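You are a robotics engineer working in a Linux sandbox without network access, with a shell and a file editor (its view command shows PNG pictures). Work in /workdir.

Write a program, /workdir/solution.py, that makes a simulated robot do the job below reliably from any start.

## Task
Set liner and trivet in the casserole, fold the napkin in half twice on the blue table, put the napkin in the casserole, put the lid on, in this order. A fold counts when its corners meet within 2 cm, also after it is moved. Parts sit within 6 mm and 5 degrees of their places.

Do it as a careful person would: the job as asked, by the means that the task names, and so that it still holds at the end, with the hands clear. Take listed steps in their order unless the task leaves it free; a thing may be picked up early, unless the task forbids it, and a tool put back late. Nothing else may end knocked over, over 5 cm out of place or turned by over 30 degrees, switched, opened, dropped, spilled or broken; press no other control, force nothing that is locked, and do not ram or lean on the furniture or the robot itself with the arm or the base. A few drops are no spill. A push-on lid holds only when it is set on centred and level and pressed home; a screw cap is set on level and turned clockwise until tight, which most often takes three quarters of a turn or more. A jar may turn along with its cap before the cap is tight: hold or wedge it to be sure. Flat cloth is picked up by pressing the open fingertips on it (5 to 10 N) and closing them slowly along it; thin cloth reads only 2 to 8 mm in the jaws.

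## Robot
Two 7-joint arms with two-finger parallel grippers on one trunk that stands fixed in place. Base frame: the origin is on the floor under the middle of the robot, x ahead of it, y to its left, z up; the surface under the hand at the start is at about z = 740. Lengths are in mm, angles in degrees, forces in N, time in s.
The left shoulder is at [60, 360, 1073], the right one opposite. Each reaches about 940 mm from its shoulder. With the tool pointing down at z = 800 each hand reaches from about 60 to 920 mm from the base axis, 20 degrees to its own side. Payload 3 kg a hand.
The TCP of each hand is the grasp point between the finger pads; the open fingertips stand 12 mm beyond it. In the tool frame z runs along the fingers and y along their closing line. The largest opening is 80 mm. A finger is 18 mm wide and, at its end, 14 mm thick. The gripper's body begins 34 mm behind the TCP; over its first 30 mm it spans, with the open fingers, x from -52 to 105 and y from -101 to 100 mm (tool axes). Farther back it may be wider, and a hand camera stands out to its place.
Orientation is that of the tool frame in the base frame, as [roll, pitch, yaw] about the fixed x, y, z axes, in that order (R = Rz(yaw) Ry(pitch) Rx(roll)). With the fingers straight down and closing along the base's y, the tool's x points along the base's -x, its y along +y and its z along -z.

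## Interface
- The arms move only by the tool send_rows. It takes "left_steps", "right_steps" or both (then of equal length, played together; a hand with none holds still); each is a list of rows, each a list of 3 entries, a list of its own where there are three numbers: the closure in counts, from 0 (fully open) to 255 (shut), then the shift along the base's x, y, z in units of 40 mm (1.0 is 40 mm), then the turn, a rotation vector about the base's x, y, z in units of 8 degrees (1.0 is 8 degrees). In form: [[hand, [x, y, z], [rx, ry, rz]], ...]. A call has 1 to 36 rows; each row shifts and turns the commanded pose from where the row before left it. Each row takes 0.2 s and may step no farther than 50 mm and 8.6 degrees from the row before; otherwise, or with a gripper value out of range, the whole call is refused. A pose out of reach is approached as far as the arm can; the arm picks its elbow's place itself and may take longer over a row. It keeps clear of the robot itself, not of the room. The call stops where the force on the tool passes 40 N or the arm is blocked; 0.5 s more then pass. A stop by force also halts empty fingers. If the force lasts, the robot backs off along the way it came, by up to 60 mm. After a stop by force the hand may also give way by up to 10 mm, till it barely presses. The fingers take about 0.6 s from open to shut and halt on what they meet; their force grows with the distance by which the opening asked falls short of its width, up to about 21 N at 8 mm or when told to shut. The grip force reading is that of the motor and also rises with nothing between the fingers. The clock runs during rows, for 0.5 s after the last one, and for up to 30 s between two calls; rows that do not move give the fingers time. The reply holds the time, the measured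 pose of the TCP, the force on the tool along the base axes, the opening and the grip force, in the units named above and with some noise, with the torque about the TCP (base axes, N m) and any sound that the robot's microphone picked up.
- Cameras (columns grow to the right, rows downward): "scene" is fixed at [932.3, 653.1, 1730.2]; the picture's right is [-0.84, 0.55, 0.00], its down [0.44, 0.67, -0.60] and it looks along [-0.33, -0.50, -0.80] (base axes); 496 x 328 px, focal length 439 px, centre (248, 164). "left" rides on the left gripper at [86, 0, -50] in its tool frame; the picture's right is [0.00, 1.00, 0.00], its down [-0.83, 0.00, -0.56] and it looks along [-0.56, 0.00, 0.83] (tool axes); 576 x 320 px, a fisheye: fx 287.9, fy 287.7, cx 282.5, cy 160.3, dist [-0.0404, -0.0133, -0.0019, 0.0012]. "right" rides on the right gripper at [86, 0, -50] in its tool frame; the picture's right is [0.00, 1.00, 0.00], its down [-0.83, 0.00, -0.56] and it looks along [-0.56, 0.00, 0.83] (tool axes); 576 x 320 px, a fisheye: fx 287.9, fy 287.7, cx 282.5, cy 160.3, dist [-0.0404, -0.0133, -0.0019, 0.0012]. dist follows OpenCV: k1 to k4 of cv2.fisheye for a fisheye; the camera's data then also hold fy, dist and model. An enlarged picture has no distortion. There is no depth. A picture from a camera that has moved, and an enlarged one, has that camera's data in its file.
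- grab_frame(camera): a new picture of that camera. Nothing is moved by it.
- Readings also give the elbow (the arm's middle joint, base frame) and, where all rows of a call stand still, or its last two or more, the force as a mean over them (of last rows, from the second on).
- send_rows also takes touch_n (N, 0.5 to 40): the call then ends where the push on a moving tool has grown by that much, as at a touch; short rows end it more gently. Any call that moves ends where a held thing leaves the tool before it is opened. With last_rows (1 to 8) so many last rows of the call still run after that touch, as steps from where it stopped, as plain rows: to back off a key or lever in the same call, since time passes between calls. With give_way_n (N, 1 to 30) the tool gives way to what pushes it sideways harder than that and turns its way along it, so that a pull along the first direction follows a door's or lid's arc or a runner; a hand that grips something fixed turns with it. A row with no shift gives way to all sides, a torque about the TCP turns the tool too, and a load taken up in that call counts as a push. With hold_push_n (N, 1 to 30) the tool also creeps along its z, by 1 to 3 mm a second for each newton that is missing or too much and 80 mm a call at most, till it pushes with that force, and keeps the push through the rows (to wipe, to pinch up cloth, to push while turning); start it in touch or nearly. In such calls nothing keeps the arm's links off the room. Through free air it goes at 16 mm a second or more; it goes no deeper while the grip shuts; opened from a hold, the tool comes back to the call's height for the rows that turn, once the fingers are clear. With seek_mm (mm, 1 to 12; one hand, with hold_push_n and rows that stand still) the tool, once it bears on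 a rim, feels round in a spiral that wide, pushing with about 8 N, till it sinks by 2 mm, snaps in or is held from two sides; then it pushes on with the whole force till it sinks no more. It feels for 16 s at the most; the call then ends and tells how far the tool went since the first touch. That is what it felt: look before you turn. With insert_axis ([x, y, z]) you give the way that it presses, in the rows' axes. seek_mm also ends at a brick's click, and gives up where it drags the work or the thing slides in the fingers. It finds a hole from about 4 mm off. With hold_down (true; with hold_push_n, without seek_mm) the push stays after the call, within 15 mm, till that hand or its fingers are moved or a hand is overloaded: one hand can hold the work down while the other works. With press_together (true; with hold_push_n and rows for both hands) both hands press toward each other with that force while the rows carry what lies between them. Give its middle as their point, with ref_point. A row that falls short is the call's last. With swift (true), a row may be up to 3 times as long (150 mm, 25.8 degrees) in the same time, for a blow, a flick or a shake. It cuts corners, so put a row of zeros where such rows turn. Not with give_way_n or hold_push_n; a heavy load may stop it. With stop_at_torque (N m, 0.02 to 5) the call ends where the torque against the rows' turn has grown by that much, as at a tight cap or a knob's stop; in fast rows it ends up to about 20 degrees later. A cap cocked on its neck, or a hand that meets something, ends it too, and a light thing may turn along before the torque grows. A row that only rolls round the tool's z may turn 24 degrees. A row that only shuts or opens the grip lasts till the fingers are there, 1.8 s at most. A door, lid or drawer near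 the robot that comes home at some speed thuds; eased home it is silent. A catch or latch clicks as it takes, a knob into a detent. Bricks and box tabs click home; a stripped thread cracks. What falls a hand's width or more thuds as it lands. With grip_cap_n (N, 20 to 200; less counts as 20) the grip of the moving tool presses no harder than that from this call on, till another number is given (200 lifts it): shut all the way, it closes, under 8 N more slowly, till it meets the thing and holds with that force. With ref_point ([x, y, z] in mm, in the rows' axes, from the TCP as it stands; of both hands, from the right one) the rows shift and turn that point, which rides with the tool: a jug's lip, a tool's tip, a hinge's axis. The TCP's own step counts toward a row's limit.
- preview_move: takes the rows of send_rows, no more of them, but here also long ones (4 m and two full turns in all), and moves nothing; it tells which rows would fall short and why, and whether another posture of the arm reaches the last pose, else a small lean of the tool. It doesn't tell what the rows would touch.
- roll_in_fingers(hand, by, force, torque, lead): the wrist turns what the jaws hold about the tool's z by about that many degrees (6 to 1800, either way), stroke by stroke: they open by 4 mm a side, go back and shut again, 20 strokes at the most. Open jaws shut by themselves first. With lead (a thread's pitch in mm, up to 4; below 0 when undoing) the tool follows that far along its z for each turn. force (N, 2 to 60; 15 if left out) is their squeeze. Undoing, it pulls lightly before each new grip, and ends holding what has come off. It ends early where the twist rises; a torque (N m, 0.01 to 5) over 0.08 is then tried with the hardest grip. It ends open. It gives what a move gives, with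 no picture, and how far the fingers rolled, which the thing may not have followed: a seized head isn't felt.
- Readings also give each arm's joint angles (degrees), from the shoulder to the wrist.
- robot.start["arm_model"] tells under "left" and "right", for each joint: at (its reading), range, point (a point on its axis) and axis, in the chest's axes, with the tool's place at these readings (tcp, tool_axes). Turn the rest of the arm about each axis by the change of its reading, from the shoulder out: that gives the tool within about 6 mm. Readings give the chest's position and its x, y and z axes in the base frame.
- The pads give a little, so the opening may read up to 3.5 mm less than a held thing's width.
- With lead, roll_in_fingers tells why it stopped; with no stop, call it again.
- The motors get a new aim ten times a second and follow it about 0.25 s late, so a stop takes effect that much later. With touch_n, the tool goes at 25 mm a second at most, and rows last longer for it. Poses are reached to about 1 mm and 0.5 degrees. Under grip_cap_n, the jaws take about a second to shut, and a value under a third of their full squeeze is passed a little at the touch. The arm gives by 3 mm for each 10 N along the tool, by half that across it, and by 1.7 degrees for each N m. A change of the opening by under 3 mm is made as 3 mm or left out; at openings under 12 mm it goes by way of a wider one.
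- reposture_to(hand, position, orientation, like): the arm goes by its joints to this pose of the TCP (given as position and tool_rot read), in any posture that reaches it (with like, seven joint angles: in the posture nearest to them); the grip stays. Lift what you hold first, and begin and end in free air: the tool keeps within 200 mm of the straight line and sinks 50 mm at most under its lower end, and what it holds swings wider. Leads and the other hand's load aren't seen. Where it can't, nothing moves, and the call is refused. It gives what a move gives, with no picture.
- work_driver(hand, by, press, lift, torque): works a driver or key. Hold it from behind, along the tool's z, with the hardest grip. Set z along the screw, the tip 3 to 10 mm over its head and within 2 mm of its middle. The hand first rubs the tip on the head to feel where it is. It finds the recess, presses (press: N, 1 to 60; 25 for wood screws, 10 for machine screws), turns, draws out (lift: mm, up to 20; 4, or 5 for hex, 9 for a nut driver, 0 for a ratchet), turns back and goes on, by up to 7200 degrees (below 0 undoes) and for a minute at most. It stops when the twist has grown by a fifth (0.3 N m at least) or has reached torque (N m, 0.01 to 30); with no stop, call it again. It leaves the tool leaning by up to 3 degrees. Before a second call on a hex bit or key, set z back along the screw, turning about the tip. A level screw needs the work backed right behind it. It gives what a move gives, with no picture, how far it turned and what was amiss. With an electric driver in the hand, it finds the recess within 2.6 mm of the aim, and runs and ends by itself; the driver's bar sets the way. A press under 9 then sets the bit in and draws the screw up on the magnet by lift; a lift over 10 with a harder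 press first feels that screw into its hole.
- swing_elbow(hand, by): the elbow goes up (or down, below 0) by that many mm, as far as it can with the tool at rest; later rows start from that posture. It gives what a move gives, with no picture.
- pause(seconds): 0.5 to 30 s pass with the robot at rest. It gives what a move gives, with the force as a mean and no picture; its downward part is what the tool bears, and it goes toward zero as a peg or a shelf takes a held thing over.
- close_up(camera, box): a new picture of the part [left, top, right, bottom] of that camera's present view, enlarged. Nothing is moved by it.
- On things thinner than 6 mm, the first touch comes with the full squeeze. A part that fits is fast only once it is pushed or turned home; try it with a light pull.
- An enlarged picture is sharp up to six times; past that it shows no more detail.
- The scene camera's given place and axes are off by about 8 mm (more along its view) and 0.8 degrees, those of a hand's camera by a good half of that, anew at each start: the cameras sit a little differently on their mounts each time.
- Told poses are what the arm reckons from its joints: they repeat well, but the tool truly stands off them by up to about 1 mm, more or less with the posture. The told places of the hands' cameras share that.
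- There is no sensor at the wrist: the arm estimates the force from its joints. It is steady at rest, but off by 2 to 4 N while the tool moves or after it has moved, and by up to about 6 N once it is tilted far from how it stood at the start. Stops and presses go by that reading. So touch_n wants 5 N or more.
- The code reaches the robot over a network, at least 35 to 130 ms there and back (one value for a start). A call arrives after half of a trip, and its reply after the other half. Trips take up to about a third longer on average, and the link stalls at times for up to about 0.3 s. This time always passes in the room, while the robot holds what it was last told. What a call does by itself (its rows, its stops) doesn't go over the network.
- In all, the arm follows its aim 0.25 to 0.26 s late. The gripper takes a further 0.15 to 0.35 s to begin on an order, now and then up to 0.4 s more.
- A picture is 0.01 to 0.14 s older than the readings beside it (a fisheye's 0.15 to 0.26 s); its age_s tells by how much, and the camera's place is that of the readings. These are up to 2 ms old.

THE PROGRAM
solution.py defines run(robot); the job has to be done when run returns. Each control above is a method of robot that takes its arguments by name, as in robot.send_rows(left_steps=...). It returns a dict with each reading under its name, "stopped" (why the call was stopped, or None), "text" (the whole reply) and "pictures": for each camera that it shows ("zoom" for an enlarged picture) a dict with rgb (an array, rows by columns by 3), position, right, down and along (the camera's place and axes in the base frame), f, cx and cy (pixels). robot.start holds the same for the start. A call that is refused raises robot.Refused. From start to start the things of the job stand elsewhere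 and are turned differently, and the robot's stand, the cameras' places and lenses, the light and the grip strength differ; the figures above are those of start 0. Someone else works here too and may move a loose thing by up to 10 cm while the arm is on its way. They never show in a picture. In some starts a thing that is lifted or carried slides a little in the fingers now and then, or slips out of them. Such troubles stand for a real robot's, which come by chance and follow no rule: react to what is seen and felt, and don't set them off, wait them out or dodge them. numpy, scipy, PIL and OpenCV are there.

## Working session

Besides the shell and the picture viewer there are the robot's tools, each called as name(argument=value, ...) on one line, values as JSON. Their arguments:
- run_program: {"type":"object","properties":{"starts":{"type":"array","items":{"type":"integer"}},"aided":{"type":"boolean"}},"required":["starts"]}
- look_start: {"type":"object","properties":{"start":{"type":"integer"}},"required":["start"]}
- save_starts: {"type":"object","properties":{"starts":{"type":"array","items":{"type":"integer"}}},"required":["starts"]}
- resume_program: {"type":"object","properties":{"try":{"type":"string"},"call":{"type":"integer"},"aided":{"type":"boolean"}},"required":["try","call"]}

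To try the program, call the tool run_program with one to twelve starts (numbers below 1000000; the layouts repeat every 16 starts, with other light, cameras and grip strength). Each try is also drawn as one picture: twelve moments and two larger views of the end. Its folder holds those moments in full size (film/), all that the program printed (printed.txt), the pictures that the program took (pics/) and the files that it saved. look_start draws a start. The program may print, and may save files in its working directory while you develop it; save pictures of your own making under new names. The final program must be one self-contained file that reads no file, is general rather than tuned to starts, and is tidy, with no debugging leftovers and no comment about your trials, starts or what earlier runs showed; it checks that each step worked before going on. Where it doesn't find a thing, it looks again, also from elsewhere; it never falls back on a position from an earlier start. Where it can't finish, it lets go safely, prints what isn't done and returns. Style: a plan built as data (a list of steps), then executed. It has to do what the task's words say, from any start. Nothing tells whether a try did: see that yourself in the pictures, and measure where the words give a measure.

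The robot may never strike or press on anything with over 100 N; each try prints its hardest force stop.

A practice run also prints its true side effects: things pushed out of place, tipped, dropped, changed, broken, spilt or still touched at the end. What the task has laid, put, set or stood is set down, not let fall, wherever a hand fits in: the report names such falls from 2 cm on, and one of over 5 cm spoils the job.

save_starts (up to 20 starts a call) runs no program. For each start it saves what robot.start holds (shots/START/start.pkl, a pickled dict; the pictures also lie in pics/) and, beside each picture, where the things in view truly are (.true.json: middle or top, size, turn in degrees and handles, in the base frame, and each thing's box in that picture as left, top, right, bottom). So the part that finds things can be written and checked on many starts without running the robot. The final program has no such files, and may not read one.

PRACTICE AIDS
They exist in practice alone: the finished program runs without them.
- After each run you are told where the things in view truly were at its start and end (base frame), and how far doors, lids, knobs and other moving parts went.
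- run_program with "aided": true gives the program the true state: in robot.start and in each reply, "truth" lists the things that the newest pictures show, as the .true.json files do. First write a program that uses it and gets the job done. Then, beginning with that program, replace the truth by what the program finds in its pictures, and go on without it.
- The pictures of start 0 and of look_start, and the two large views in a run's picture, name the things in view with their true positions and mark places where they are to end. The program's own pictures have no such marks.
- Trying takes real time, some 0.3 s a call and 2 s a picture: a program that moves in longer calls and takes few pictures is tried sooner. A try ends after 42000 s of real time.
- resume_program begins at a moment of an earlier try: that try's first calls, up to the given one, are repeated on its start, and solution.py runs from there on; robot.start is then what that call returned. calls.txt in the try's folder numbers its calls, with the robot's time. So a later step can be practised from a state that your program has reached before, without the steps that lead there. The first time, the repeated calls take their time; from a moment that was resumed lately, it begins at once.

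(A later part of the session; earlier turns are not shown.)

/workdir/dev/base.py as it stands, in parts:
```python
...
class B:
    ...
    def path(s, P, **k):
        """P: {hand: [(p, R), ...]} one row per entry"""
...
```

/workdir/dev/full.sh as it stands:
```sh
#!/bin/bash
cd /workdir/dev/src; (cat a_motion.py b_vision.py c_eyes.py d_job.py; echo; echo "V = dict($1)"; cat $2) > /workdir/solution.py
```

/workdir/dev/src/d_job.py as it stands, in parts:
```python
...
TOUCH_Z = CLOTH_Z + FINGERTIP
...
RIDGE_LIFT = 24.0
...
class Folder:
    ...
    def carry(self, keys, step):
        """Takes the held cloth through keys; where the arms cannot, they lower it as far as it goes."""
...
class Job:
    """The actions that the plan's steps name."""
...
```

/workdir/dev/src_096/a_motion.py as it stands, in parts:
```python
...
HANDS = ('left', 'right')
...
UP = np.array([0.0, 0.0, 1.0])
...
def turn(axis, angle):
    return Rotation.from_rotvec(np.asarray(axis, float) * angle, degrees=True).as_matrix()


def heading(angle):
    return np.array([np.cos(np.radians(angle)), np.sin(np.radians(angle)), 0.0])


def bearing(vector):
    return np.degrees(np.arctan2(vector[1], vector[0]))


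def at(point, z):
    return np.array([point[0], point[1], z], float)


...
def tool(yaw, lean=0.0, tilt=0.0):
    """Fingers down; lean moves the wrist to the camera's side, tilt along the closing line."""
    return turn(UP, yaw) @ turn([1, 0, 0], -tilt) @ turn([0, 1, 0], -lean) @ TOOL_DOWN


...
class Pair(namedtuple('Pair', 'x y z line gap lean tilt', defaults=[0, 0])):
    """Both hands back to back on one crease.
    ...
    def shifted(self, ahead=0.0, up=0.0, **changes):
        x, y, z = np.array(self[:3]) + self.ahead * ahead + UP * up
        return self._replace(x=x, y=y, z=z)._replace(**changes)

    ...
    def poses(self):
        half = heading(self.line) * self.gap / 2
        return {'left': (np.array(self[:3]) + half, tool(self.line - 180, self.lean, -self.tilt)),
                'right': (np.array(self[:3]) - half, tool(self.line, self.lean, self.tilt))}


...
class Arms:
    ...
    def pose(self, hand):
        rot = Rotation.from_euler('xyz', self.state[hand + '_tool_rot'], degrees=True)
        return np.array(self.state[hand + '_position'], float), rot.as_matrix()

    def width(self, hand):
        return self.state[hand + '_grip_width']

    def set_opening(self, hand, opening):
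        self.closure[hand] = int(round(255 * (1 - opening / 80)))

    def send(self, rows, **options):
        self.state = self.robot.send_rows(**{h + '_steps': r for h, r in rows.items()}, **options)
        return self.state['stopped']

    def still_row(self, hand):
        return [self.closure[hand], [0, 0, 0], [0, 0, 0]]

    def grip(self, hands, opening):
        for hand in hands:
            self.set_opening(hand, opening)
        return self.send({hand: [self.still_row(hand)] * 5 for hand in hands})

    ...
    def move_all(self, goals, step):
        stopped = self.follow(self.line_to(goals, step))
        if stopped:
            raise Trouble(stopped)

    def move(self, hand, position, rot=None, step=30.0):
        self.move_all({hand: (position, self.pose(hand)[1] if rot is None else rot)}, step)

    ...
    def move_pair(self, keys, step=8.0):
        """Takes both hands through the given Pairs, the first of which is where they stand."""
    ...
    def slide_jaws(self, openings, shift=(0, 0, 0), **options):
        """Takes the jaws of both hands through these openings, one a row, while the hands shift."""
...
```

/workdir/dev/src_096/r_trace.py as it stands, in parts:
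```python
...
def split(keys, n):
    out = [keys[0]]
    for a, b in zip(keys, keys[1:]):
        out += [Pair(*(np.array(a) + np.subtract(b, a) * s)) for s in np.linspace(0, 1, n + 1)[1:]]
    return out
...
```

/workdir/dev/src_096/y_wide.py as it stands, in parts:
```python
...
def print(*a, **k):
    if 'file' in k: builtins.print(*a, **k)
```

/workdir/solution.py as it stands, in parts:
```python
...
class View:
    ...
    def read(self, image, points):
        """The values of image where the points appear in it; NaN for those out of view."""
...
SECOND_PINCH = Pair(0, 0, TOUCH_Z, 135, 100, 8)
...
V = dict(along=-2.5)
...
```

```bash
cd /workdir/dev; python3 p2.py 040 | cut -c1-130; grep -n "def scoop" -A28 src_040/d_job.py; grep -h " scoop" ../runs/040_start*/log.txt | awk '{printf "%s %s; ", $4,$5}'
```

```text
0: 
   V1 125x257 e4,7 l0,-1 [100,112,18] w[4.3,2.9] d[27,23,29,23] r[0,0] !! r[0,0] !! r[0,0] !!
1: 
   V0 125x258 e8,7 l0,1 [108,111,6] w[3.8,2.2] d[21,20,23,21] r[0,0] !! r[0,0] !! r[0,0] !!
2: 
   V4 125x257 e5,7 l1,-1 [111,104,22] w[1.7,2] d[19,27,19,35] r[0,1.7] !! r[0,1.7] !! r[0,1.7] !!
3: 
   V3 124x256 e5,2 l2,1 [128,132,18] w[4.8,40.7] d[1,2,0,1] [116,114,13] w[4.1,1.9] d[11,12,19,20] r[1.9,1.9] 
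   V4 125x255 e3,3 l4,0 [106,110,15] w[3.3,2.6] d[20,19,20,21] r[0,0] !! r[0,0] !! r[0,0] !!
4: 
   V4 124x256 e5,7 l0,-1 [104,108,15] w[2,2.4] d[21,20,25,21] r[0,0] !! r[0,0] !! r[0,0] !!
6: 
   V2 125x257 e6,6 l1,0 [108,111,14] w[2.3,4.7] d[21,20,21,20] r[0,0] !! r[0,0] !! r[0,0] !!
7: 
   V2 124x257 e6,7 l1,0 [119,119,12] w[2.3,2] d[7,8,18,18] r[1.6,1.6] 
   V3 125x256 e3,3 l4,2 [126,130,20] w[4.9,41] d[1,1,1,1] [117,117,16] w[4.1,2] d[10,9,19,19] r[1.6,1.8] 
   V4 125x255 e5,5 l2,-1 [108,107,18] w[2,2.2] d[19,22,20,32] r[0,1.6] !! r[0,1.6] !! r[0,1.6] !!
9: 
   V1 124x257 e4,8 l0,-2 [110,112,10] w[4.6,2.7] d[16,23,17,23] r[0,1.6] !! r[0,1.6] !! r[0,1.6] !!
10: 
   V2 125x257 e7,7 l0,0 [109,110,7] w[1.3,3.5] d[23,24,22,24] r[0,0] !! r[0,0] !! r[0,0] !!
11: 
   V4 124x258 e6,8 l1,-1 [108,110,12] w[3.6,3.2] d[18,17,21,19] r[0,0] !! r[0,1.6] !! r[0,1.6] !!
13: 
   V2 124x256 e5,7 l1,0 [114,108,7] w[9.5,2.2] d[16,20,20,23] r[1.8,1.8] 
   V3 125x253 e3,2 l3,0 [128,130,16] w[4.6,40.9] d[2,1,2,1] [112,115,12] w[2.6,2] d[16,16,17,18] r[0,1.5] !! r[0,1.8] !! r[0,1.8] 
15: 
   V5 125x258 e6,7 l1,0 [112,114,12] w[2.2,2] d[17,13,20,18] r[1.3,1.7] 
   V0 125x256 e5,1 l3,5 [106,114,8] w[2.4,2.2] d[25,13,39,16] r[0,0] !! r[0,0] !! r[0,0] !!
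367:    def scoop(self, cloth, fold):
368-        """Slips a fingertip of each hand under the crease of this fold and grips it."""
369-        ahead = heading(cloth.line + 90)
370-        sine, cosine = np.sin(np.radians(SCOOP_TILT)), np.cos(np.radians(SCOOP_TILT))
371-        closing, fingers = ahead * cosine - UP * sine, -ahead * sine - UP * cosine
372-        crease = at(cloth.centre + ahead * cloth.length / 2, CLOTH_Z + 14 * sine)
373-
374-        def front_tip_at(forward, up, opening):
375-            position = crease + ahead * forward + UP * up - closing * opening / 2 - fingers * FINGERTIP
376-            return Pair(*position, cloth.line, fold.way[-1].gap, fold.way[-1].lean, SCOOP_TILT)
377-
378-        depth, lift = next(self.scoops)
379-        before, under, shut = front_tip_at(6, 0, 60), front_tip_at(-depth, lift, 60), front_tip_at(-depth - 8, lift, 4)
380-        self.come_down(before, 60)
381-        self.arms.move_pair([before, front_tip_at(-5, 0, 60), under], 3)
382-        self.arms.slide_jaws([*range(54, 11, -6), 0, 0], np.subtract(shut[:3], under[:3]))
383-        self.arms.slide_jaws([0] * 3)
384-        if self.loose_hands(fold):
385-            self.release(shut)
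386-            raise Trouble('the fingers did not get the whole crease')
387-        return shut
388-
389-    def bring_over_casserole(self, pair):
390-        """Carries the napkin to hang over the casserole; gives the hands' place at the trivet's middle."""
391-        place, high = self.eyes.places[LINER], TRIVET_FLOOR + FINGERTIP + 185
392-        hanging = pair.shifted(-70, tilt=0, z=high)
393-        self.carry([pair, pair.shifted(-10, 20), hanging._replace(z=TABLE_Z + 145), hanging], 10)
394-        for _ in range(3):
395-            middle = Pair(*place[:2], TRIVET_FLOOR + FINGERTIP, facing(place), pair.gap, pair.lean)
[1.8 1.8]; [1.3 1.7]; [1.9 1.9]; [1.6 1.6]; [1.6 1.8]; 
```

```bash
cd /workdir/dev; cat > t10.py <<'E'
import glob,re,os,collections
G=collections.defaultdict(list)
for f in sorted(glob.glob('/workdir/runs/*_start*/log.txt')):
    d=os.path.dirname(f); r=int(d.split('/')[-1][:3])
    if r<55: continue
    src=open(d+'/solution.py').read(); m=re.search(r'SECOND_FOLD = Fold\(\(130, 260\), SECOND_PINCH, (.*?\), \d+,)',src)
    s=open(f).read()
    if not m or 'VARS' in src or '== fold the napkin in half again' not in s or '== find' not in s: continue
    t=s.split('== fold the napkin in half again')[1].split('== put')[0].split('\n')
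    P=[[float(x) for x in re.findall(r'-?[\d.]+',l.split('extent')[1])] for l in t if 'drawn' in l]
    S=[int(x) for l in t for x in re.findall(r' S (\d+)',l)]
    if P: G[m.group(1)].append((P[0][5],P[0][4],len(P),S[-1] if S else None,P[0][6:],d[14:]))
for k,v in G.items():
    print(k,len(v)); v.sort(key=lambda x:x[0])
    print('  right widths',[x[0] for x in v])
    for x in v:
        if x[0]<2.45 or x[2]>1 or (x[3] or 0)>17: print('   ',*x)
E
python3 t10.py
```

```text
-2.5, (41, 44, 38), 10, 49
  right widths [2.2, 2.3, 2.3, 2.4, 2.4, 2.5, 2.5, 2.5, 2.5, 2.5, 2.5, 2.5, 2.5, 2.6, 2.6, 2.6, 2.6, 2.6, 2.6, 2.7, 2.7, 2.7, 2.8, 2.9, 2.9, 2.9, 3.0, 3.0, 3.1, 3.1, 3.1, 3.1, 3.2, 3.2, 3.2, 3.2, 3.3, 3.3, 3.4, 3.4, 3.5, 4.2, 4.2, 4.3, 4.6, 4.9, 5.0, 5.0, 8.8]
    2.2 4.0 1 12 [16.0, 22.0, 18.0, 21.0] 081_start169
    2.3 3.8 1 10 [20.0, 21.0, 21.0, 22.0] 060_start141
    2.3 4.0 1 11 [19.0, 23.0, 19.0, 23.0] 069_start157
    2.4 4.1 1 11 [18.0, 24.0, 21.0, 24.0] 060_start151
    2.4 3.6 1 12 [17.0, 21.0, 18.0, 21.0] 069_start161
    2.6 3.5 1 57 [20.0, 14.0, 20.0, 18.0] 069_start159
    2.9 4.2 2 25 [29.0, 24.0, 29.0, 24.0] 069_start158
    3.1 8.5 3 261 [22.0, 22.0, 33.0, 23.0] 083_start20004
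    8.8 4.2 2 24 [32.0, 20.0, 31.0, 21.0] 081_start181
(-1.7, -1.5), (40, 42, 38), 10, 12
  right widths [1.7, 1.8, 1.9, 2.1, 2.2, 2.2, 2.2, 2.3, 2.3, 2.3, 2.3, 2.4]
    1.7 2.3 9 26 [14.0, 16.0, 22.0, 19.0] 080_start177
    1.8 2.5 7 43 [11.0, 17.0, 22.0, 20.0] 080_start169
    1.9 2.6 5 28 [21.0, 21.0, 23.0, 20.0] 080_start176
    2.1 2.4 2 11 [20.0, 20.0, 23.0, 19.0] 080_start172
    2.2 2.6 1 12 [18.0, 21.0, 19.0, 21.0] 080_start158
    2.2 2.2 1 12 [20.0, 20.0, 20.0, 20.0] 080_start171
    2.2 2.2 1 14 [18.0, 21.0, 19.0, 21.0] 080_start174
    2.3 2.4 1 16 [19.0, 20.0, 21.0, 20.0] 080_start159
    2.3 2.7 1 13 [18.0, 22.0, 18.0, 22.0] 080_start168
    2.3 2.2 1 9 [20.0, 24.0, 23.0, 25.0] 080_start173
    2.3 2.3 1 12 [21.0, 19.0, 22.0, 20.0] 080_start175
    2.4 2.9 1 12 [21.0, 18.0, 21.0, 19.0] 080_start170
(2.5, -2.5), (41, 37, 37), 10, 11
  right widths [2.5, 2.6, 2.7, 3.2, 3.3, 3.4, 3.4, 3.6, 3.8, 4.3, 8.8]
    2.7 3.7 2 7 [33.0, 20.0, 34.0, 20.0] 089_start20004
    8.8 3.6 2 245 [20.0, 18.0, 30.0, 20.0] 089_start181
(2.5, -2), (37, 33, 37, 41), 10, 12
  right widths [1.9, 2.1, 2.2, 2.8, 2.9, 2.9, 3.1, 3.3, 3.3, 3.4, 3.7, 4.3]
    1.9 3.0 2 79 [8.0, 11.0, 19.0, 20.0] 093_start159
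    2.1 3.9 2 11 [19.0, 21.0, 19.0, 23.0] 093_start181
    2.2 3.6 1 61 [11.0, 12.0, 21.0, 20.0] 093_start178
```

```bash
cd /workdir/dev; cat > src/r_p6.py <<'E'

from PIL import Image
def nap(robot):
    for cam in ('right', 'scene', 'left'):
        for t in robot.grab_frame(camera=cam)['truth']:
            if t['name'] == 'napkin': return t
def run(robot):
    v = dict(aim=0, along=0, opening=41, push=10); v.update(V)
    job = Job(robot); arms, f = job.arms, job.folder
    L, R = arms.pose('left')[0], arms.pose('right')[0]
    line = bearing(L - R); e = heading(line + 90)
    pair = Pair(*((L + R) / 2 + v['along'] * heading(line))[:2], TOUCH_Z, line, 100, 8).shifted(v['aim'])
    for h in HANDS: arms.set_opening(h, 41)
    t = nap(robot); print({k: (np.shape(x) if np.size(x) > 4 else x) for k, x in t.items()})
    T = []
    def shot():
        robot.pause(seconds=0.5)
        T.append(cv2.resize(robot.close_up(camera='right', box=[170, 160, 400, 300])['pictures']['zoom']['rgb'], (620, 377)))
    arms.slide_jaws([41] * 8, hold_push_n=10); shot()
    for part in ([37, 33], [29, 25], [21, 17], [13, 0, 0, 0]):
        arms.slide_jaws(part, hold_push_n=10); shot()
    arms.move_pair([pair, pair.shifted(up=24)], 4); shot()
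    print([arms.width(h) for h in HANDS])
    Image.fromarray(np.vstack([np.hstack(T[:3]), np.hstack(T[3:])])).save('seq.png')
E
./full.sh '' r_p6.py
```

```text
(no output)
```

resume_program(try="096_start3015", call=171, aided=true)

```text
start 3015: the program ran to its end; ended at 311 s after 20 calls; force stops 0; side effects: roti cloth is still touched; picture: runs/105_start3015/film.png
truly, at the start (base frame, mm): casserole middle [624.0, -67.0, 768.0], turned -89.0 degrees; steel liner middle [652.0, -337.0, 767.0], turned -5.0 degrees; steel trivet middle [688.0, 542.0, 750.0], turned 50.0 degrees; napkin middle [620.0, 238.0, 741.0], its own corners [[484.0, 358.0, 741.0], [505.0, 100.0, 743.0], [756.0, 117.0, 743.0], [742.0, 375.0, 742.0]], 100% lying open; blue table top [800.0, 100.0, 740.0], turned -90.0 degrees; casserole top [624.0, -67.0, 756.0], turned -89.0 degrees; casserole lid middle [902.0, 143.0, 763.0], turned 88.0 degrees
truly, at the end (base frame, mm): casserole middle [625.0, -67.0, 768.0], turned -90.0 degrees; steel liner middle [626.0, -67.0, 775.0], turned -7.0 degrees; steel trivet middle [627.0, -65.0, 762.0], turned 52.0 degrees; napkin middle [587.0, 226.0, 747.0], its own corners [[708.0, 256.0, 741.0], [549.0, 108.0, 741.0], [551.0, 106.0, 742.0], [709.0, 254.0, 742.0]], 44% lying open; blue table top [800.0, 100.0, 740.0], turned -90.0 degrees; casserole lid middle [902.0, 143.0, 763.0], turned 88.0 degrees
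{'name': 'napkin', 'centre': [584.0, 225.0, 741.0], 'corners': (4, 3), 'top_z': 753.0, 'own_corners': (4, 3), 'lies_open': 0.52}
[4.7, 2.7]
```

View /workdir/runs/105_start3015/seq.png

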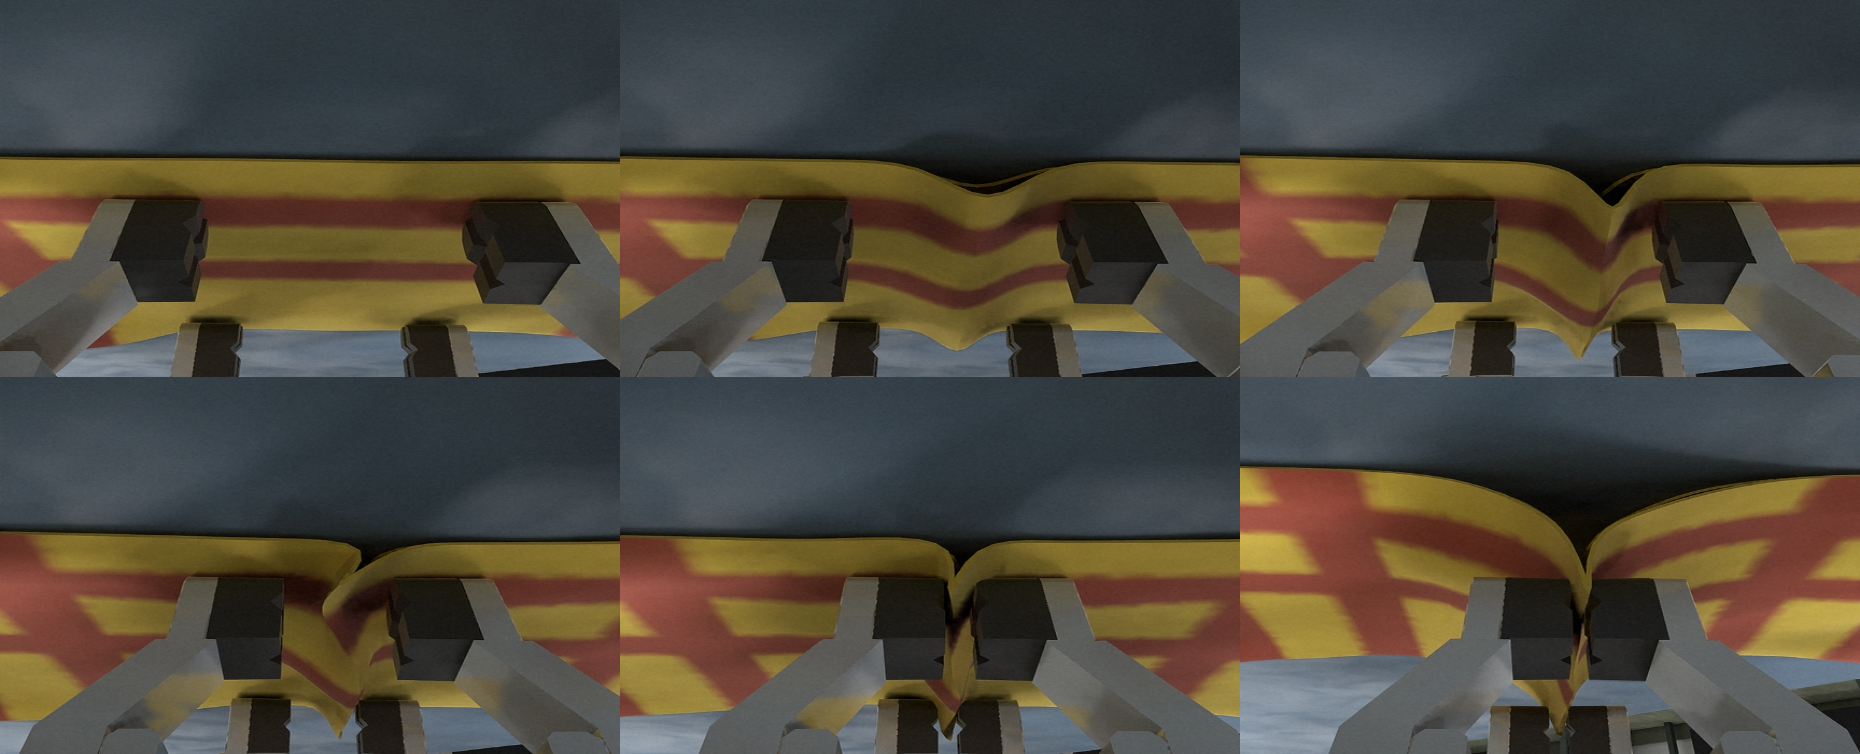

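```bash
cd /workdir/dev; cat > src/r_p6.py <<'E'

from PIL import Image
def own_now(robot):
    for cam in ('right', 'scene', 'left'):
        for t in robot.grab_frame(camera=cam)['truth']:
            if t['name'] == 'napkin': return np.array(t['own_corners'])
def run(robot):
    v = dict(aim=0, along=0, opening=41, push=10, parts=[[37, 33, 29, 25, 21, 17, 13, 0, 0, 0]], ups=(8, 16, 24, 45)); v.update(V)
    job = Job(robot); arms, f = job.arms, job.folder
    L, R = arms.pose('left')[0], arms.pose('right')[0]
    line = bearing(L - R); e = heading(line + 90)
    pair = Pair(*((L + R) / 2 + v['along'] * heading(line))[:2], TOUCH_Z, line, 100, 8).shifted(v['aim'])
    for h in HANDS: arms.set_opening(h, 41 * (arms.width('left') > 20))
    T = []
    def shot():
        robot.pause(seconds=0.5)
        T.append(cv2.resize(robot.close_up(camera='right', box=[205, 160, 365, 270])['pictures']['zoom']['rgb'], (500, 344))[::-1, ::-1])
    if arms.width('left') > 20:
        arms.slide_jaws([41] * 8, hold_push_n=10)
        for part in v['parts']:
            arms.slide_jaws(part, hold_push_n=10); shot()
    else: shot()
    for up in v['ups']:
        arms.move_all(pair.shifted(up=up).poses(), 4); shot()
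    print([arms.width(h) for h in HANDS])
    while len(T) % 3: T.append(0 * T[0])
    Image.fromarray(np.vstack([np.hstack(T[i:i + 3]) for i in range(0, len(T), 3)])).save('seq.png')
E
./full.sh 'ups=(8,16,24,45,70)' r_p6.py
```

```text
(no output)
```

resume_program(try="096_start3015", call=173, aided=true)

```text
start 3015: the program ran to its end; ended at 313 s after 18 calls; force stops 0; side effects: roti cloth is still touched; picture: runs/106_start3015/film.png
truly, at the start (base frame, mm): casserole middle [624.0, -67.0, 768.0], turned -89.0 degrees; steel liner middle [652.0, -337.0, 767.0], turned -5.0 degrees; steel trivet middle [688.0, 542.0, 750.0], turned 50.0 degrees; napkin middle [620.0, 238.0, 741.0], its own corners [[484.0, 358.0, 741.0], [505.0, 100.0, 743.0], [756.0, 117.0, 743.0], [742.0, 375.0, 742.0]], 100% lying open; blue table top [800.0, 100.0, 740.0], turned -90.0 degrees; casserole top [624.0, -67.0, 756.0], turned -89.0 degrees; casserole lid middle [902.0, 143.0, 763.0], turned 88.0 degrees
truly, at the end (base frame, mm): casserole middle [625.0, -67.0, 768.0], turned -90.0 degrees; steel liner middle [626.0, -67.0, 775.0], turned -7.0 degrees; steel trivet middle [627.0, -65.0, 762.0], turned 52.0 degrees; napkin middle [585.0, 229.0, 767.0], its own corners [[685.0, 256.0, 741.0], [563.0, 131.0, 741.0], [577.0, 129.0, 741.0], [684.0, 239.0, 741.0]], 34% lying open; blue table top [800.0, 100.0, 740.0], turned -90.0 degrees; casserole lid middle [902.0, 143.0, 763.0], turned 88.0 degrees
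[4.0, 2.0]
```

View /workdir/runs/106_start3015/seq.png

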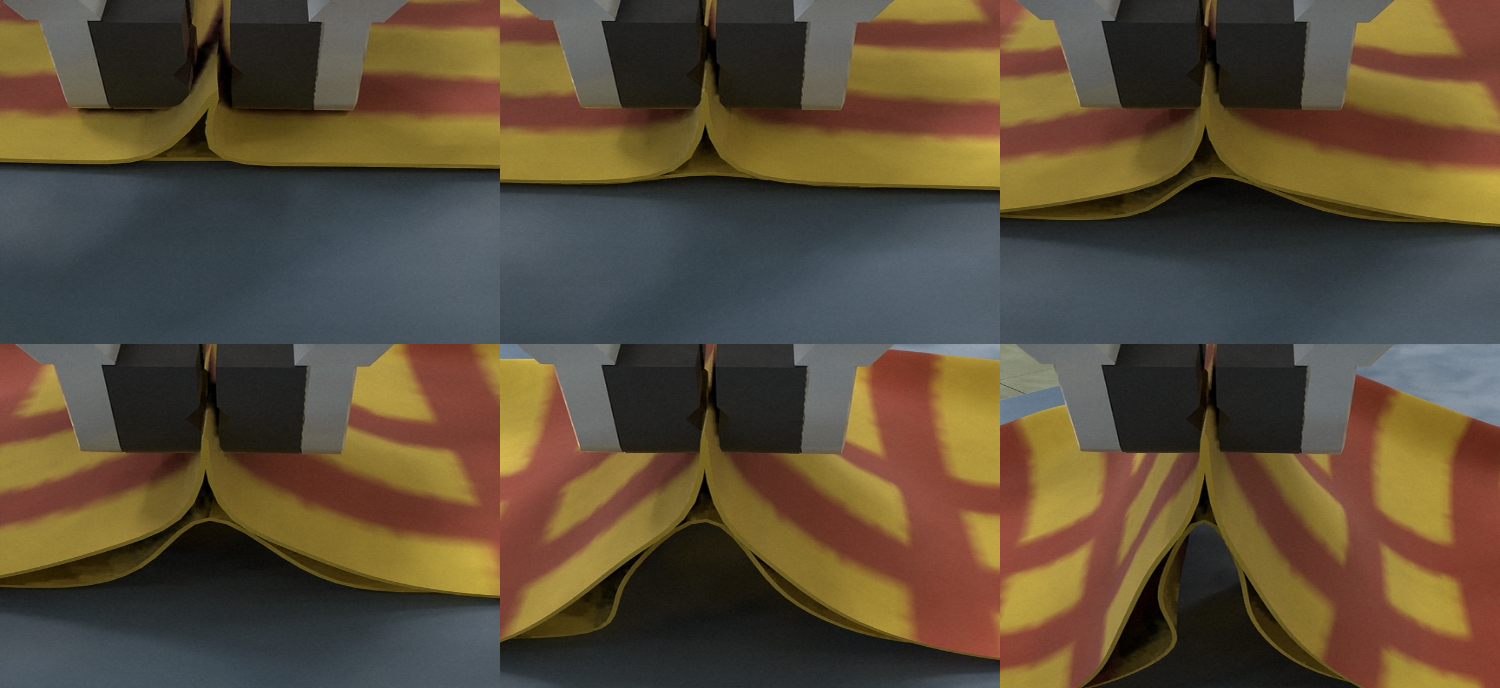

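```bash
cd /workdir/dev; grep -l "def regrasp" src_*/d_job.py ../runs/*/solution.py | sed 's/_start.*//' | uniq | tr '\n' ' '; f=$(grep -l "def regrasp" ../runs/*/solution.py | tail -1); grep -n "def regrasp" -A22 $f | head -60; for r in $(grep -l "regrasp" ../runs/*/log.txt | sed 's/.*runs.//; s/_start.*//' | uniq); do echo R$r; python3 fs.py $r 2>/dev/null | grep RE | cut -c1-230 | head -8; done
```

```text
../runs/033 949:    def regrasp(self, hand, pair):
950-        """Takes a new, deeper grip on the ridge that the other hand holds up."""
951-        arms, (position, rot) = self.arms, pair.poses()[hand]
952-        arms.grip([hand], 56)
953-        arms.move(hand, position + UP * 4, rot, 5)
954-        arms.slide_jaws([*range(52, 12, -4), 0, 0, 0, 0], hands=[hand])
955-        arms.move(hand, position + UP * RIDGE_LIFT, rot, 4)
956-
957-    def release(self, pair):
958-        """Opens the jaws and takes the hands up and away from the crease."""
959-        self.arms.grip(HANDS, 30)
960-        off = pair.shifted(15, 40)
961-        self.arms.move_pair([pair, off])
962-        self.arms.move_pair([off, off._replace(z=CLEAR_Z, tilt=0, gap=pair.gap + 100)], 25)
963-
964-    def fold(self, fold):
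965-        cloth = self.with_room(fold.pinch)
966-        if not cloth.measures(*fold.size):
967-            raise Trouble('the napkin does not lie as it should for this fold')
968-        spot = self.free_spot(fold, cloth.centre)
969-        pair = fold.pinch.about(cloth.centre + 3 * heading(cloth.line))._replace(line=cloth.line)
970-        self.come_down(pair.shifted(up=6), fold.opening)
971-        if not self.still_there(cloth, pair):
--
1187:def regrasp(f, hand, pair):
1188-    log(' regrasp', hand); f.extent(pair.line); _regrasp(f, hand, pair)
1189-Folder.regrasp = regrasp
1190-after(Folder, 'scoop', lambda r, f, *c: log(' scoop', f.widths()))
1191-_release = Folder.release
1192-def release(f, pair):
1193-    log(' release', f.widths()); _release(f, pair)
1194-Folder.release = release
1195-_carry = carry_out
1196-def carry_out(job, step):
1197-    log('==', step.title); return _carry(job, step)
1198-after(Job, 'clear_hands', lambda r, j: log('!! trouble'))
1199-_run = run
1200-def run(robot):
1201-    _run(Spy(robot)); log('end')
1202-RNG = []
1203-def rng(f):
1204-    if not RNG: RNG.append(np.random.default_rng(int(abs(f.arms.robot.start['left_position'][0] * 1000 + f.arms.robot.start['right_position'][1] * 10))))
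1205-    return RNG[0]
1206-_fold = Folder.fold
1207-def fold_(f, fold):
1208-    if fold.size[0] == 260:
1209-        end = FIRST_END.shifted(up=7, tilt=22); fold = fold._replace(way=[end.shifted(-155, 120), end])
--
1219:def regrasp2(f, hand, pair):
1220-    FORCE.append(1); v = rng(f).integers(2)
1221-    log(' regrasp', hand, 'variant', v); f.extent(pair.line)
1222-    if v == 0: return _regrasp(f, hand, pair)
1223-    arms, (position, rot) = f.arms, pair.poses()[hand]
1224-    arms.grip([hand], 44)
1225-    arms.move(hand, position + UP * 4, rot, 5)
1226-    arms.slide_jaws([44] * 6 + [*range(40, 12, -4), 0, 0, 0, 0], hands=[hand], hold_push_n=8)
1227-    arms.move(hand, position + UP * RIDGE_LIFT, rot, 4)
1228-Folder.regrasp = regrasp2
R033
   V0 REright0 [119,114,13] w[2.6,1.9] d[9,9,21,18] [107,108,6] w[2.6,2.9] d[20,18,33,33] r[2.6,2.9] 126x129 S46[[2,8],[-13,44],[-12,13]] | sc[2.9,2.6] r[2.9,2.6] 120x128 S52[[-3,6],[-14,51],[-11,10]]
   V1 REright1 [110,112,11] w[2.2,2.7] d[21,18,21,19] [86,92,12] w[2.2,3.1] d[49,43,50,52] r[2.2,3.1] 127x129 S25[[16,-5],[-3,11],[-1,1]] | sc[4,3.4] r[4,3.2] 125x126 S15[[13,-4],[2,7],[0,2]]
   V0 REright0 [116,112,10] w[2,2] d[10,16,21,20] [106,102,6] w[2,2.7] d[21,25,35,34] r[2,2.7] 121x132 S25[[2,4],[-11,22],[-11,14]] | sc[2.4,3.1] r[2,3.1] 120x130 S28[[2,4],[-12,25],[-9,10]]
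   V0 REright0 [110,110,14] w[3,3.3] d[20,18,18,19] [97,98,6] w[3,3.3] d[33,34,33,35] r[3,3.3] 126x128 S11[[7,4],[-1,11],[-1,1]] | sc[2.6,4.8] r[2.6,4.4] 126x125 S11[[1,2],[-4,8],[-3,0]]
   V1 REright1 [107,108,9] w[2.8,2.4] d[20,23,21,22] [92,88,11] w[2.8,3.2] d[42,45,52,48] r[2.8,3.2] 120x130 S22[[6,19],[-7,21],[-8,12]] r[2.4,2.4] !! 123x133 S23[[8,16],[-6,22],[-9,12]] | sc[4,2.8] r[4,2.8] 119x131 S53[[6,8],[-9,
   V1 REright1 [118,120,10] w[1.6,2] d[6,8,18,22] [96,96,6] w[1.6,3.1] d[37,37,52,52] r[1.6,3.1] 117x129 S28[[6,1],[-13,22],[-9,14]] | sc[3.5,2.7] r[3.1,2.7] 125x115 S43[[-8,8],[-32,28],[-9,10]]
   V1 REright1 [116,116,14] w[2.3,2] d[11,10,20,20] [94,96,4] w[2.3,3.1] d[35,37,50,51] r[2.3,3.1] 118x135 S29[[5,2],[-14,24],[-10,15]] r[2,2.3] !! 122x133 S30[[8,2],[-12,24],[-9,15]] | sc[3.8,2.5] r[3.8,2.5] 126x125 S41[[-9,7],[-
   V1 REright1 [114,114,14] w[2.2,2.2] d[14,10,23,20] [98,95,8] w[2.2,3.2] d[37,31,52,45] r[2.2,3.2] 116x131 S29[[3,4],[-16,24],[-10,15]] | sc[3.5,3.5] r[3.5,3.2] 127x124 S36[[-14,5],[-25,25],[-8,12]]
```

```bash
cd /workdir/dev; cat > src/r_p7.py <<'E'

def own_now(robot):
    for cam in ('right', 'scene', 'left'):
        for t in robot.grab_frame(camera=cam)['truth']:
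            if t['name'] == 'napkin': return np.array(t['own_corners'])
def run(robot):
    job = Job(robot); arms, f = job.arms, job.folder
    L, R = arms.pose('left')[0], arms.pose('right')[0]
    line = bearing(L - R); F = turn(UP, line)
    for h in HANDS: arms.set_opening(h, 41)
    arms.move('left', L + heading(line) * 70 + UP * 40, step=10)
    def jaws(ops, **k):
        rows = []
        for o in ops:
            arms.set_opening('right', o); rows.append(arms.still_row('right'))
        arms.send({'right': rows}, **k)
    C = own_now(robot) @ F
    for trial in V['trials']:
        v = dict(x=12, aim=-2.5, o=41, push=10, lean=8, by=20); v.update(trial)
        p = at(F @ [C[:2, 0].mean() + v['x'], C[:, 1].mean() + v['aim'], 0], TOUCH_Z + 7); rot = tool(line, v['lean'])
        arms.move('right', p, rot, 4)
        if abs(arms.width('right') - v['o']) > 1: arms.grip(['right'], v['o'] + 8); arms.grip(['right'], v['o'])
        jaws([v['o']] * 8, hold_push_n=v['push'])
        q = arms.pose('right')[0] @ F - [C[:2, 0].mean(), C[:, 1].mean(), 752]
        jaws(np.arange(v['o'] - 4, v['o'] - v['by'] - 1, -4), hold_push_n=v['push'])
        robot.pause(seconds=0.5)
        D = own_now(robot) @ F
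        span = lambda C: np.array([abs(C[0, 1] - C[1, 1]), abs(C[2, 1] - C[3, 1])])
        jaws([*np.arange(v['o'] - v['by'] + 4, v['o'] + 1, 4), v['o'], v['o']], hold_push_n=v['push'])
        arms.move('right', p, rot, 4)
        E = own_now(robot) @ F
        print(*trial.values(), '| at %.1f %.1f %.1f' % tuple(q), 'off %.0f' % (C[:2, 0].mean() - C[2:, 0].mean()), 'span %.0f %.0f' % tuple(span(C)), 'drawn %.0f %.0f' % tuple(span(C) - span(D)))
        C = E
E
./full.sh 'trials=[dict(x=x) for x in (12,12,10,8,6,4,14,16,18,20,22,24,26,28,30,12)]' r_p7.py
```

```text
(no output)
```

resume_program(try="096_start3015", call=171, aided=true)

```text
start 3015: the program ran to its end; ended at 465 s after 146 calls; force stops 0; side effects: none; picture: runs/107_start3015/film.png
truly, at the start (base frame, mm): casserole middle [624.0, -67.0, 768.0], turned -89.0 degrees; steel liner middle [652.0, -337.0, 767.0], turned -5.0 degrees; steel trivet middle [688.0, 542.0, 750.0], turned 50.0 degrees; napkin middle [620.0, 238.0, 741.0], its own corners [[484.0, 358.0, 741.0], [505.0, 100.0, 743.0], [756.0, 117.0, 743.0], [742.0, 375.0, 742.0]], 100% lying open; blue table top [800.0, 100.0, 740.0], turned -90.0 degrees; casserole top [624.0, -67.0, 756.0], turned -89.0 degrees; casserole lid middle [902.0, 143.0, 763.0], turned 88.0 degrees
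truly, at the end (base frame, mm): casserole middle [625.0, -67.0, 768.0], turned -90.0 degrees; steel liner middle [626.0, -67.0, 775.0], turned -7.0 degrees; steel trivet middle [627.0, -65.0, 762.0], turned 52.0 degrees; napkin middle [584.0, 220.0, 741.0], its own corners [[719.0, 257.0, 741.0], [528.0, 92.0, 741.0], [530.0, 90.0, 742.0], [721.0, 255.0, 742.0]], 51% lying open; blue table top [800.0, 100.0, 740.0], turned -90.0 degrees; casserole lid middle [902.0, 143.0, 763.0], turned 88.0 degrees
12 | at 13.2 -4.6 3.8 off 6 span 259 259 drawn 22 23
12 | at 12.6 -3.4 3.5 off 5 span 257 257 drawn 23 23
10 | at 11.4 -3.8 3.7 off 4 span 257 256 drawn 23 24
8 | at 9.3 -3.2 3.9 off 5 span 255 255 drawn 21 22
6 | at 7.9 -4.0 3.5 off 5 span 255 255 drawn 21 22
4 | at 4.6 -3.4 3.2 off 4 span 255 254 drawn 21 23
14 | at 14.6 -4.3 3.4 off 4 span 254 254 drawn 21 23
16 | at 17.1 -4.0 3.7 off 4 span 255 253 drawn 23 23
18 | at 19.1 -3.6 3.5 off 4 span 254 253 drawn 23 25
20 | at 21.1 -3.3 3.8 off 4 span 253 253 drawn 23 24
22 | at 23.2 -3.5 3.5 off 4 span 253 253 drawn 24 26
24 | at 25.9 -4.1 3.3 off 4 span 253 253 drawn 25 25
26 | at 27.1 -3.9 3.5 off 4 span 253 253 drawn 27 27
28 | at 29.3 -3.9 3.5 off 3 span 253 252 drawn 25 25
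30 | at 31.4 -3.8 3.6 off 3 span 252 253 drawn 25 27
12 | at 12.9 -4.4 3.6 off 4 span 251 251 drawn 21 23
```

```bash
cd /workdir/dev; cat > src/r_p8.py <<'E'

from PIL import Image
def run(robot):
    job = Job(robot); arms, f = job.arms, job.folder
    L, R = arms.pose('left')[0], arms.pose('right')[0]
    line = bearing(L - R); F = turn(UP, line); M = (L + R) / 2
    pair = Pair(*M[:2], TOUCH_Z, line, 100, 8)
    T = []
    def state(): print('z', [round(arms.pose(h)[0][2] - 752, 1) for h in HANDS], 'f', [round(arms.state[h + '_contact_force'][2]) for h in HANDS], 'w', [arms.width(h) for h in HANDS], end=' ')
    def shot():
        state(); r = robot.close_up(camera='right', box=[205, 160, 365, 270])
        T.append(cv2.resize(r['pictures']['zoom']['rgb'], (400, 275))[::-1, ::-1])
        t = [t for t in robot.grab_frame(camera='right')['truth'] if t['name'] == 'napkin']
        print(((np.array(t[0]['own_corners']) - M) @ F)[[0, 1, 3, 2], 1].round() if t else '')
    state(); print()
    for part in V['parts']:
        arms.slide_jaws(part, hold_push_n=V.get('push', 10)); shot()
    arms.move_all(pair.shifted(up=24).poses(), 4); shot()
    Image.fromarray(np.hstack(T)).save('seq.png')
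E
./full.sh 'parts=[[37,33,29,25,21,17,13],[0,0,0]]' r_p8.py
```

```text
(no output)
```

resume_program(try="096_start3015", call=172, aided=true)

```text
start 3015: the program ran to its end; ended at 302 s after 10 calls; force stops 0; side effects: roti cloth is still touched; picture: runs/108_start3015/film.png
truly, at the start (base frame, mm): casserole middle [624.0, -67.0, 768.0], turned -89.0 degrees; steel liner middle [652.0, -337.0, 767.0], turned -5.0 degrees; steel trivet middle [688.0, 542.0, 750.0], turned 50.0 degrees; napkin middle [620.0, 238.0, 741.0], its own corners [[484.0, 358.0, 741.0], [505.0, 100.0, 743.0], [756.0, 117.0, 743.0], [742.0, 375.0, 742.0]], 100% lying open; blue table top [800.0, 100.0, 740.0], turned -90.0 degrees; casserole top [624.0, -67.0, 756.0], turned -89.0 degrees; casserole lid middle [902.0, 143.0, 763.0], turned 88.0 degrees
truly, at the end (base frame, mm): casserole middle [625.0, -67.0, 768.0], turned -90.0 degrees; steel liner middle [626.0, -67.0, 775.0], turned -7.0 degrees; steel trivet middle [627.0, -65.0, 762.0], turned 52.0 degrees; napkin middle [585.0, 229.0, 746.0], its own corners [[708.0, 278.0, 741.0], [535.0, 109.0, 741.0], [549.0, 107.0, 741.0], [708.0, 261.0, 741.0]], 47% lying open; blue table top [800.0, 100.0, 740.0], turned -90.0 degrees; casserole lid middle [902.0, 143.0, 763.0], turned 88.0 degrees
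z [np.float64(1.9), np.float64(3.6)] f [11, 10] w [41.0, 41.0] 
z [np.float64(1.9), np.float64(3.5)] f [10, 11] w [13.3, 12.8] [-121.  121. -113.  118.]
z [np.float64(2.0), np.float64(3.6)] f [10, 10] w [4.3, 4.9] [-123.  123. -110.  113.]
z [np.float64(25.8), np.float64(25.5)] f [-2, -1] w [4.0, 2.0] [-121.  120. -109.  112.]
```

resume_program(try="096_start3006", call=188, aided=true)

```text
start 3006: the program ran to its end; ended at 336 s after 10 calls; force stops 0; side effects: roti cloth is still touched; picture: runs/109_start3006/film.png
truly, at the start (base frame, mm): casserole middle [563.0, -42.0, 768.0], turned -86.0 degrees; steel liner middle [593.0, -367.0, 767.0], turned 60.0 degrees; steel trivet middle [511.0, 587.0, 750.0], turned 79.0 degrees; napkin middle [545.0, 233.0, 741.0], its own corners [[408.0, 352.0, 741.0], [431.0, 94.0, 742.0], [682.0, 113.0, 743.0], [666.0, 371.0, 742.0]], 100% lying open; blue table top [750.0, 100.0, 740.0], turned -90.0 degrees; casserole top [563.0, -42.0, 756.0], turned -86.0 degrees; casserole lid middle [882.0, 107.0, 763.0], turned -92.0 degrees
truly, at the end (base frame, mm): casserole middle [563.0, -42.0, 768.0], turned -86.0 degrees; steel liner middle [565.0, -43.0, 775.0], turned 60.0 degrees; steel trivet middle [563.0, -42.0, 762.0], turned 83.0 degrees; napkin middle [541.0, 264.0, 747.0], its own corners [[661.0, 314.0, 741.0], [494.0, 144.0, 741.0], [510.0, 143.0, 743.0], [661.0, 298.0, 743.0]], 46% lying open; blue table top [750.0, 100.0, 740.0], turned -90.0 degrees; casserole lid middle [882.0, 107.0, 763.0], turned -92.0 degrees
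z [np.float64(2.0), np.float64(2.7)] f [10, 10] w [40.9, 41.0] 
z [np.float64(1.9), np.float64(2.5)] f [12, 10] w [11.8, 12.0] [-119.  123. -111.  119.]
z [np.float64(1.9), np.float64(2.5)] f [12, 10] w [3.6, 3.0] [-122.  124. -111.  113.]
z [np.float64(25.4), np.float64(25.8)] f [-2, 0] w [3.4, 1.9] [-119.  119. -107.  109.]
```

resume_program(try="096_start3008", call=213, aided=true)

```text
start 3008: the program ran to its end; ended at 361 s after 10 calls; force stops 0; side effects: roti cloth is still touched; picture: runs/110_start3008/film.png
truly, at the start (base frame, mm): casserole middle [498.0, -149.0, 768.0], turned -96.0 degrees; steel liner middle [669.0, -461.0, 767.0], turned -122.0 degrees; steel trivet middle [554.0, 423.0, 750.0], turned 29.0 degrees; napkin middle [500.0, 133.0, 741.0], its own corners [[367.0, 257.0, 741.0], [380.0, -2.0, 742.0], [632.0, 8.0, 743.0], [626.0, 267.0, 742.0]], 100% lying open; blue table top [700.0, 0.0, 740.0], turned -90.0 degrees; casserole top [498.0, -149.0, 756.0], turned -96.0 degrees; casserole lid middle [856.0, 51.0, 763.0], turned -134.0 degrees
truly, at the end (base frame, mm): casserole middle [497.0, -149.0, 768.0], turned -96.0 degrees; steel liner middle [496.0, -149.0, 775.0], turned -125.0 degrees; steel trivet middle [496.0, -150.0, 762.0], turned 29.0 degrees; napkin middle [512.0, 183.0, 747.0], its own corners [[630.0, 219.0, 741.0], [470.0, 65.0, 741.0], [494.0, 62.0, 743.0], [631.0, 215.0, 743.0]], 44% lying open; blue table top [700.0, 0.0, 740.0], turned -90.0 degrees; casserole lid middle [856.0, 51.0, 763.0], turned -134.0 degrees
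z [np.float64(2.3), np.float64(2.9)] f [10, 10] w [41.5, 41.1] 
z [np.float64(2.4), np.float64(2.8)] f [10, 10] w [11.2, 12.1] [-113.  117. -114.  114.]
z [np.float64(2.4), np.float64(2.9)] f [10, 10] w [3.2, 3.9] [-113.  112. -114.  109.]
z [np.float64(26.1), np.float64(26.6)] f [1, -1] w [3.2, 1.9] [-111.  111. -108.   97.]
```

resume_program(try="096_start3011", call=180, aided=true)

```text
start 3011: the program ran to its end; ended at 310 s after 10 calls; force stops 0; side effects: roti cloth is still touched; picture: runs/111_start3011/film.png
truly, at the start (base frame, mm): casserole middle [482.0, -195.0, 768.0], turned -89.0 degrees; steel liner middle [469.0, -516.0, 767.0], turned 132.0 degrees; steel trivet middle [603.0, 375.0, 750.0], turned 15.0 degrees; napkin middle [520.0, 88.0, 741.0], its own corners [[384.0, 208.0, 741.0], [405.0, -50.0, 743.0], [656.0, -33.0, 743.0], [642.0, 225.0, 742.0]], 100% lying open; blue table top [700.0, -50.0, 740.0], turned -90.0 degrees; casserole top [482.0, -195.0, 756.0], turned -89.0 degrees; casserole lid middle [850.0, -39.0, 763.0], turned 21.0 degrees
truly, at the end (base frame, mm): casserole middle [482.0, -195.0, 768.0], turned -89.0 degrees; steel liner middle [483.0, -194.0, 775.0], turned 127.0 degrees; steel trivet middle [484.0, -192.0, 762.0], turned 14.0 degrees; napkin middle [524.0, 140.0, 747.0], its own corners [[646.0, 184.0, 741.0], [472.0, 21.0, 741.0], [490.0, 19.0, 743.0], [646.0, 170.0, 743.0]], 45% lying open; blue table top [700.0, -50.0, 740.0], turned -90.0 degrees; casserole top [482.0, -195.0, 756.0], turned -89.0 degrees; casserole lid middle [850.0, -39.0, 763.0], turned 21.0 degrees
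z [np.float64(2.6), np.float64(2.8)] f [11, 9] w [41.0, 40.8] 
z [np.float64(2.6), np.float64(3.0)] f [10, 9] w [12.7, 12.0] [-120.  123. -114.  116.]
z [np.float64(2.8), np.float64(2.9)] f [9, 10] w [4.7, 1.9] [-122.  123. -113.  110.]
z [np.float64(26.0), np.float64(25.3)] f [0, -2] w [2.1, 1.8] [-117.  121. -107.  110.]
```

```bash
cd /workdir/runs; python3 -c "
import cv2,numpy as np
cv2.imwrite('../dev/m.png',np.vstack([cv2.imread(d+'/seq.png')[:190] for d in ('108_start3015','109_start3006','110_start3008','111_start3011')]))"
```

```text
(no output)
```

View /workdir/dev/m.png

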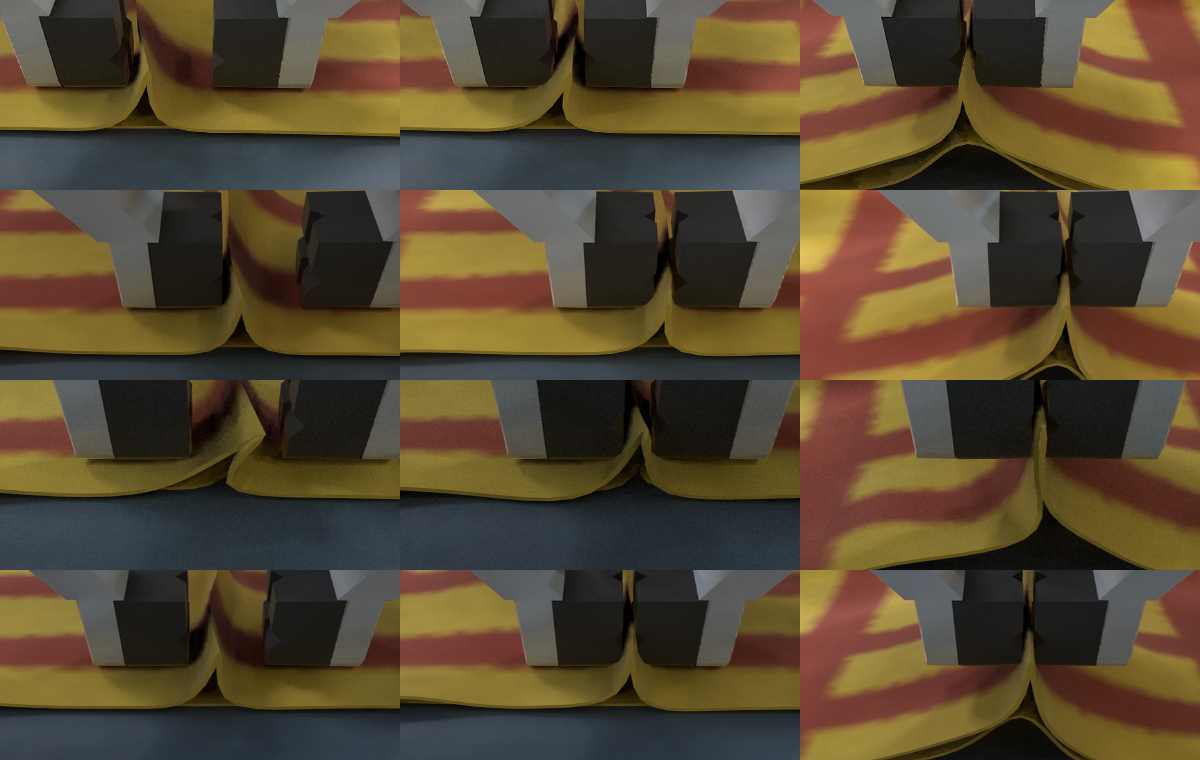

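```bash
cd /workdir/dev; cat > src/r_p9.py <<'E'

from PIL import Image
def run(robot):
    job = Job(robot); arms, f = job.arms, job.folder
    L, R = arms.pose('left')[0], arms.pose('right')[0]
    line = bearing(L - R); F = turn(UP, line); M = (L + R) / 2
    pair = Pair(*M[:2], TOUCH_Z, line, 100, 8)
    T = []; out = []
    def own():
        for cam in ('right', 'scene', 'left'):
            for t in robot.grab_frame(camera=cam)['truth']:
                if t['name'] == 'napkin': return np.array(t['own_corners'])
    def shot():
        r = robot.close_up(camera='right', box=[205, 160, 365, 270])
        T.append(cv2.resize(r['pictures']['zoom']['rgb'], (400, 275))[::-1, ::-1])
        out.extend([[arms.width(h) for h in HANDS], ((own() - M) @ F)[[0, 1, 3, 2], 1].round().astype(int)])
    for left, right in V['parts']:
        rows = {h: [[int(round(255 * (1 - o / 80))), [0, 0, 0], [0, 0, 0]] for o in ops] for h, ops in zip(HANDS, (left, right))}
        arms.send(rows, hold_push_n=V.get('push', 10)); shot()
    for h in HANDS: arms.set_opening(h, 0)
    arms.move_all(pair.shifted(up=24).poses(), 4); shot()
    held = pair.shifted(up=RIDGE_LIFT, gap=98)
    f.carry([held, held._replace(z=TOUCH_Z + 140), held._replace(z=TOUCH_Z + 140, tilt=22)], 10); robot.pause(seconds=1)
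    print(*out, 'z', own()[[0, 1, 3, 2], 2] - 740)
    Image.fromarray(np.hstack(T)).save('seq.png')
E
./full.sh 'parts=[([41,41,41,37,33,29,25,21,17,13,0,0,0],[37,33,29,25,21,17,13,13,13,13,0,0,0])]' r_p9.py
```

```text
(no output)
```

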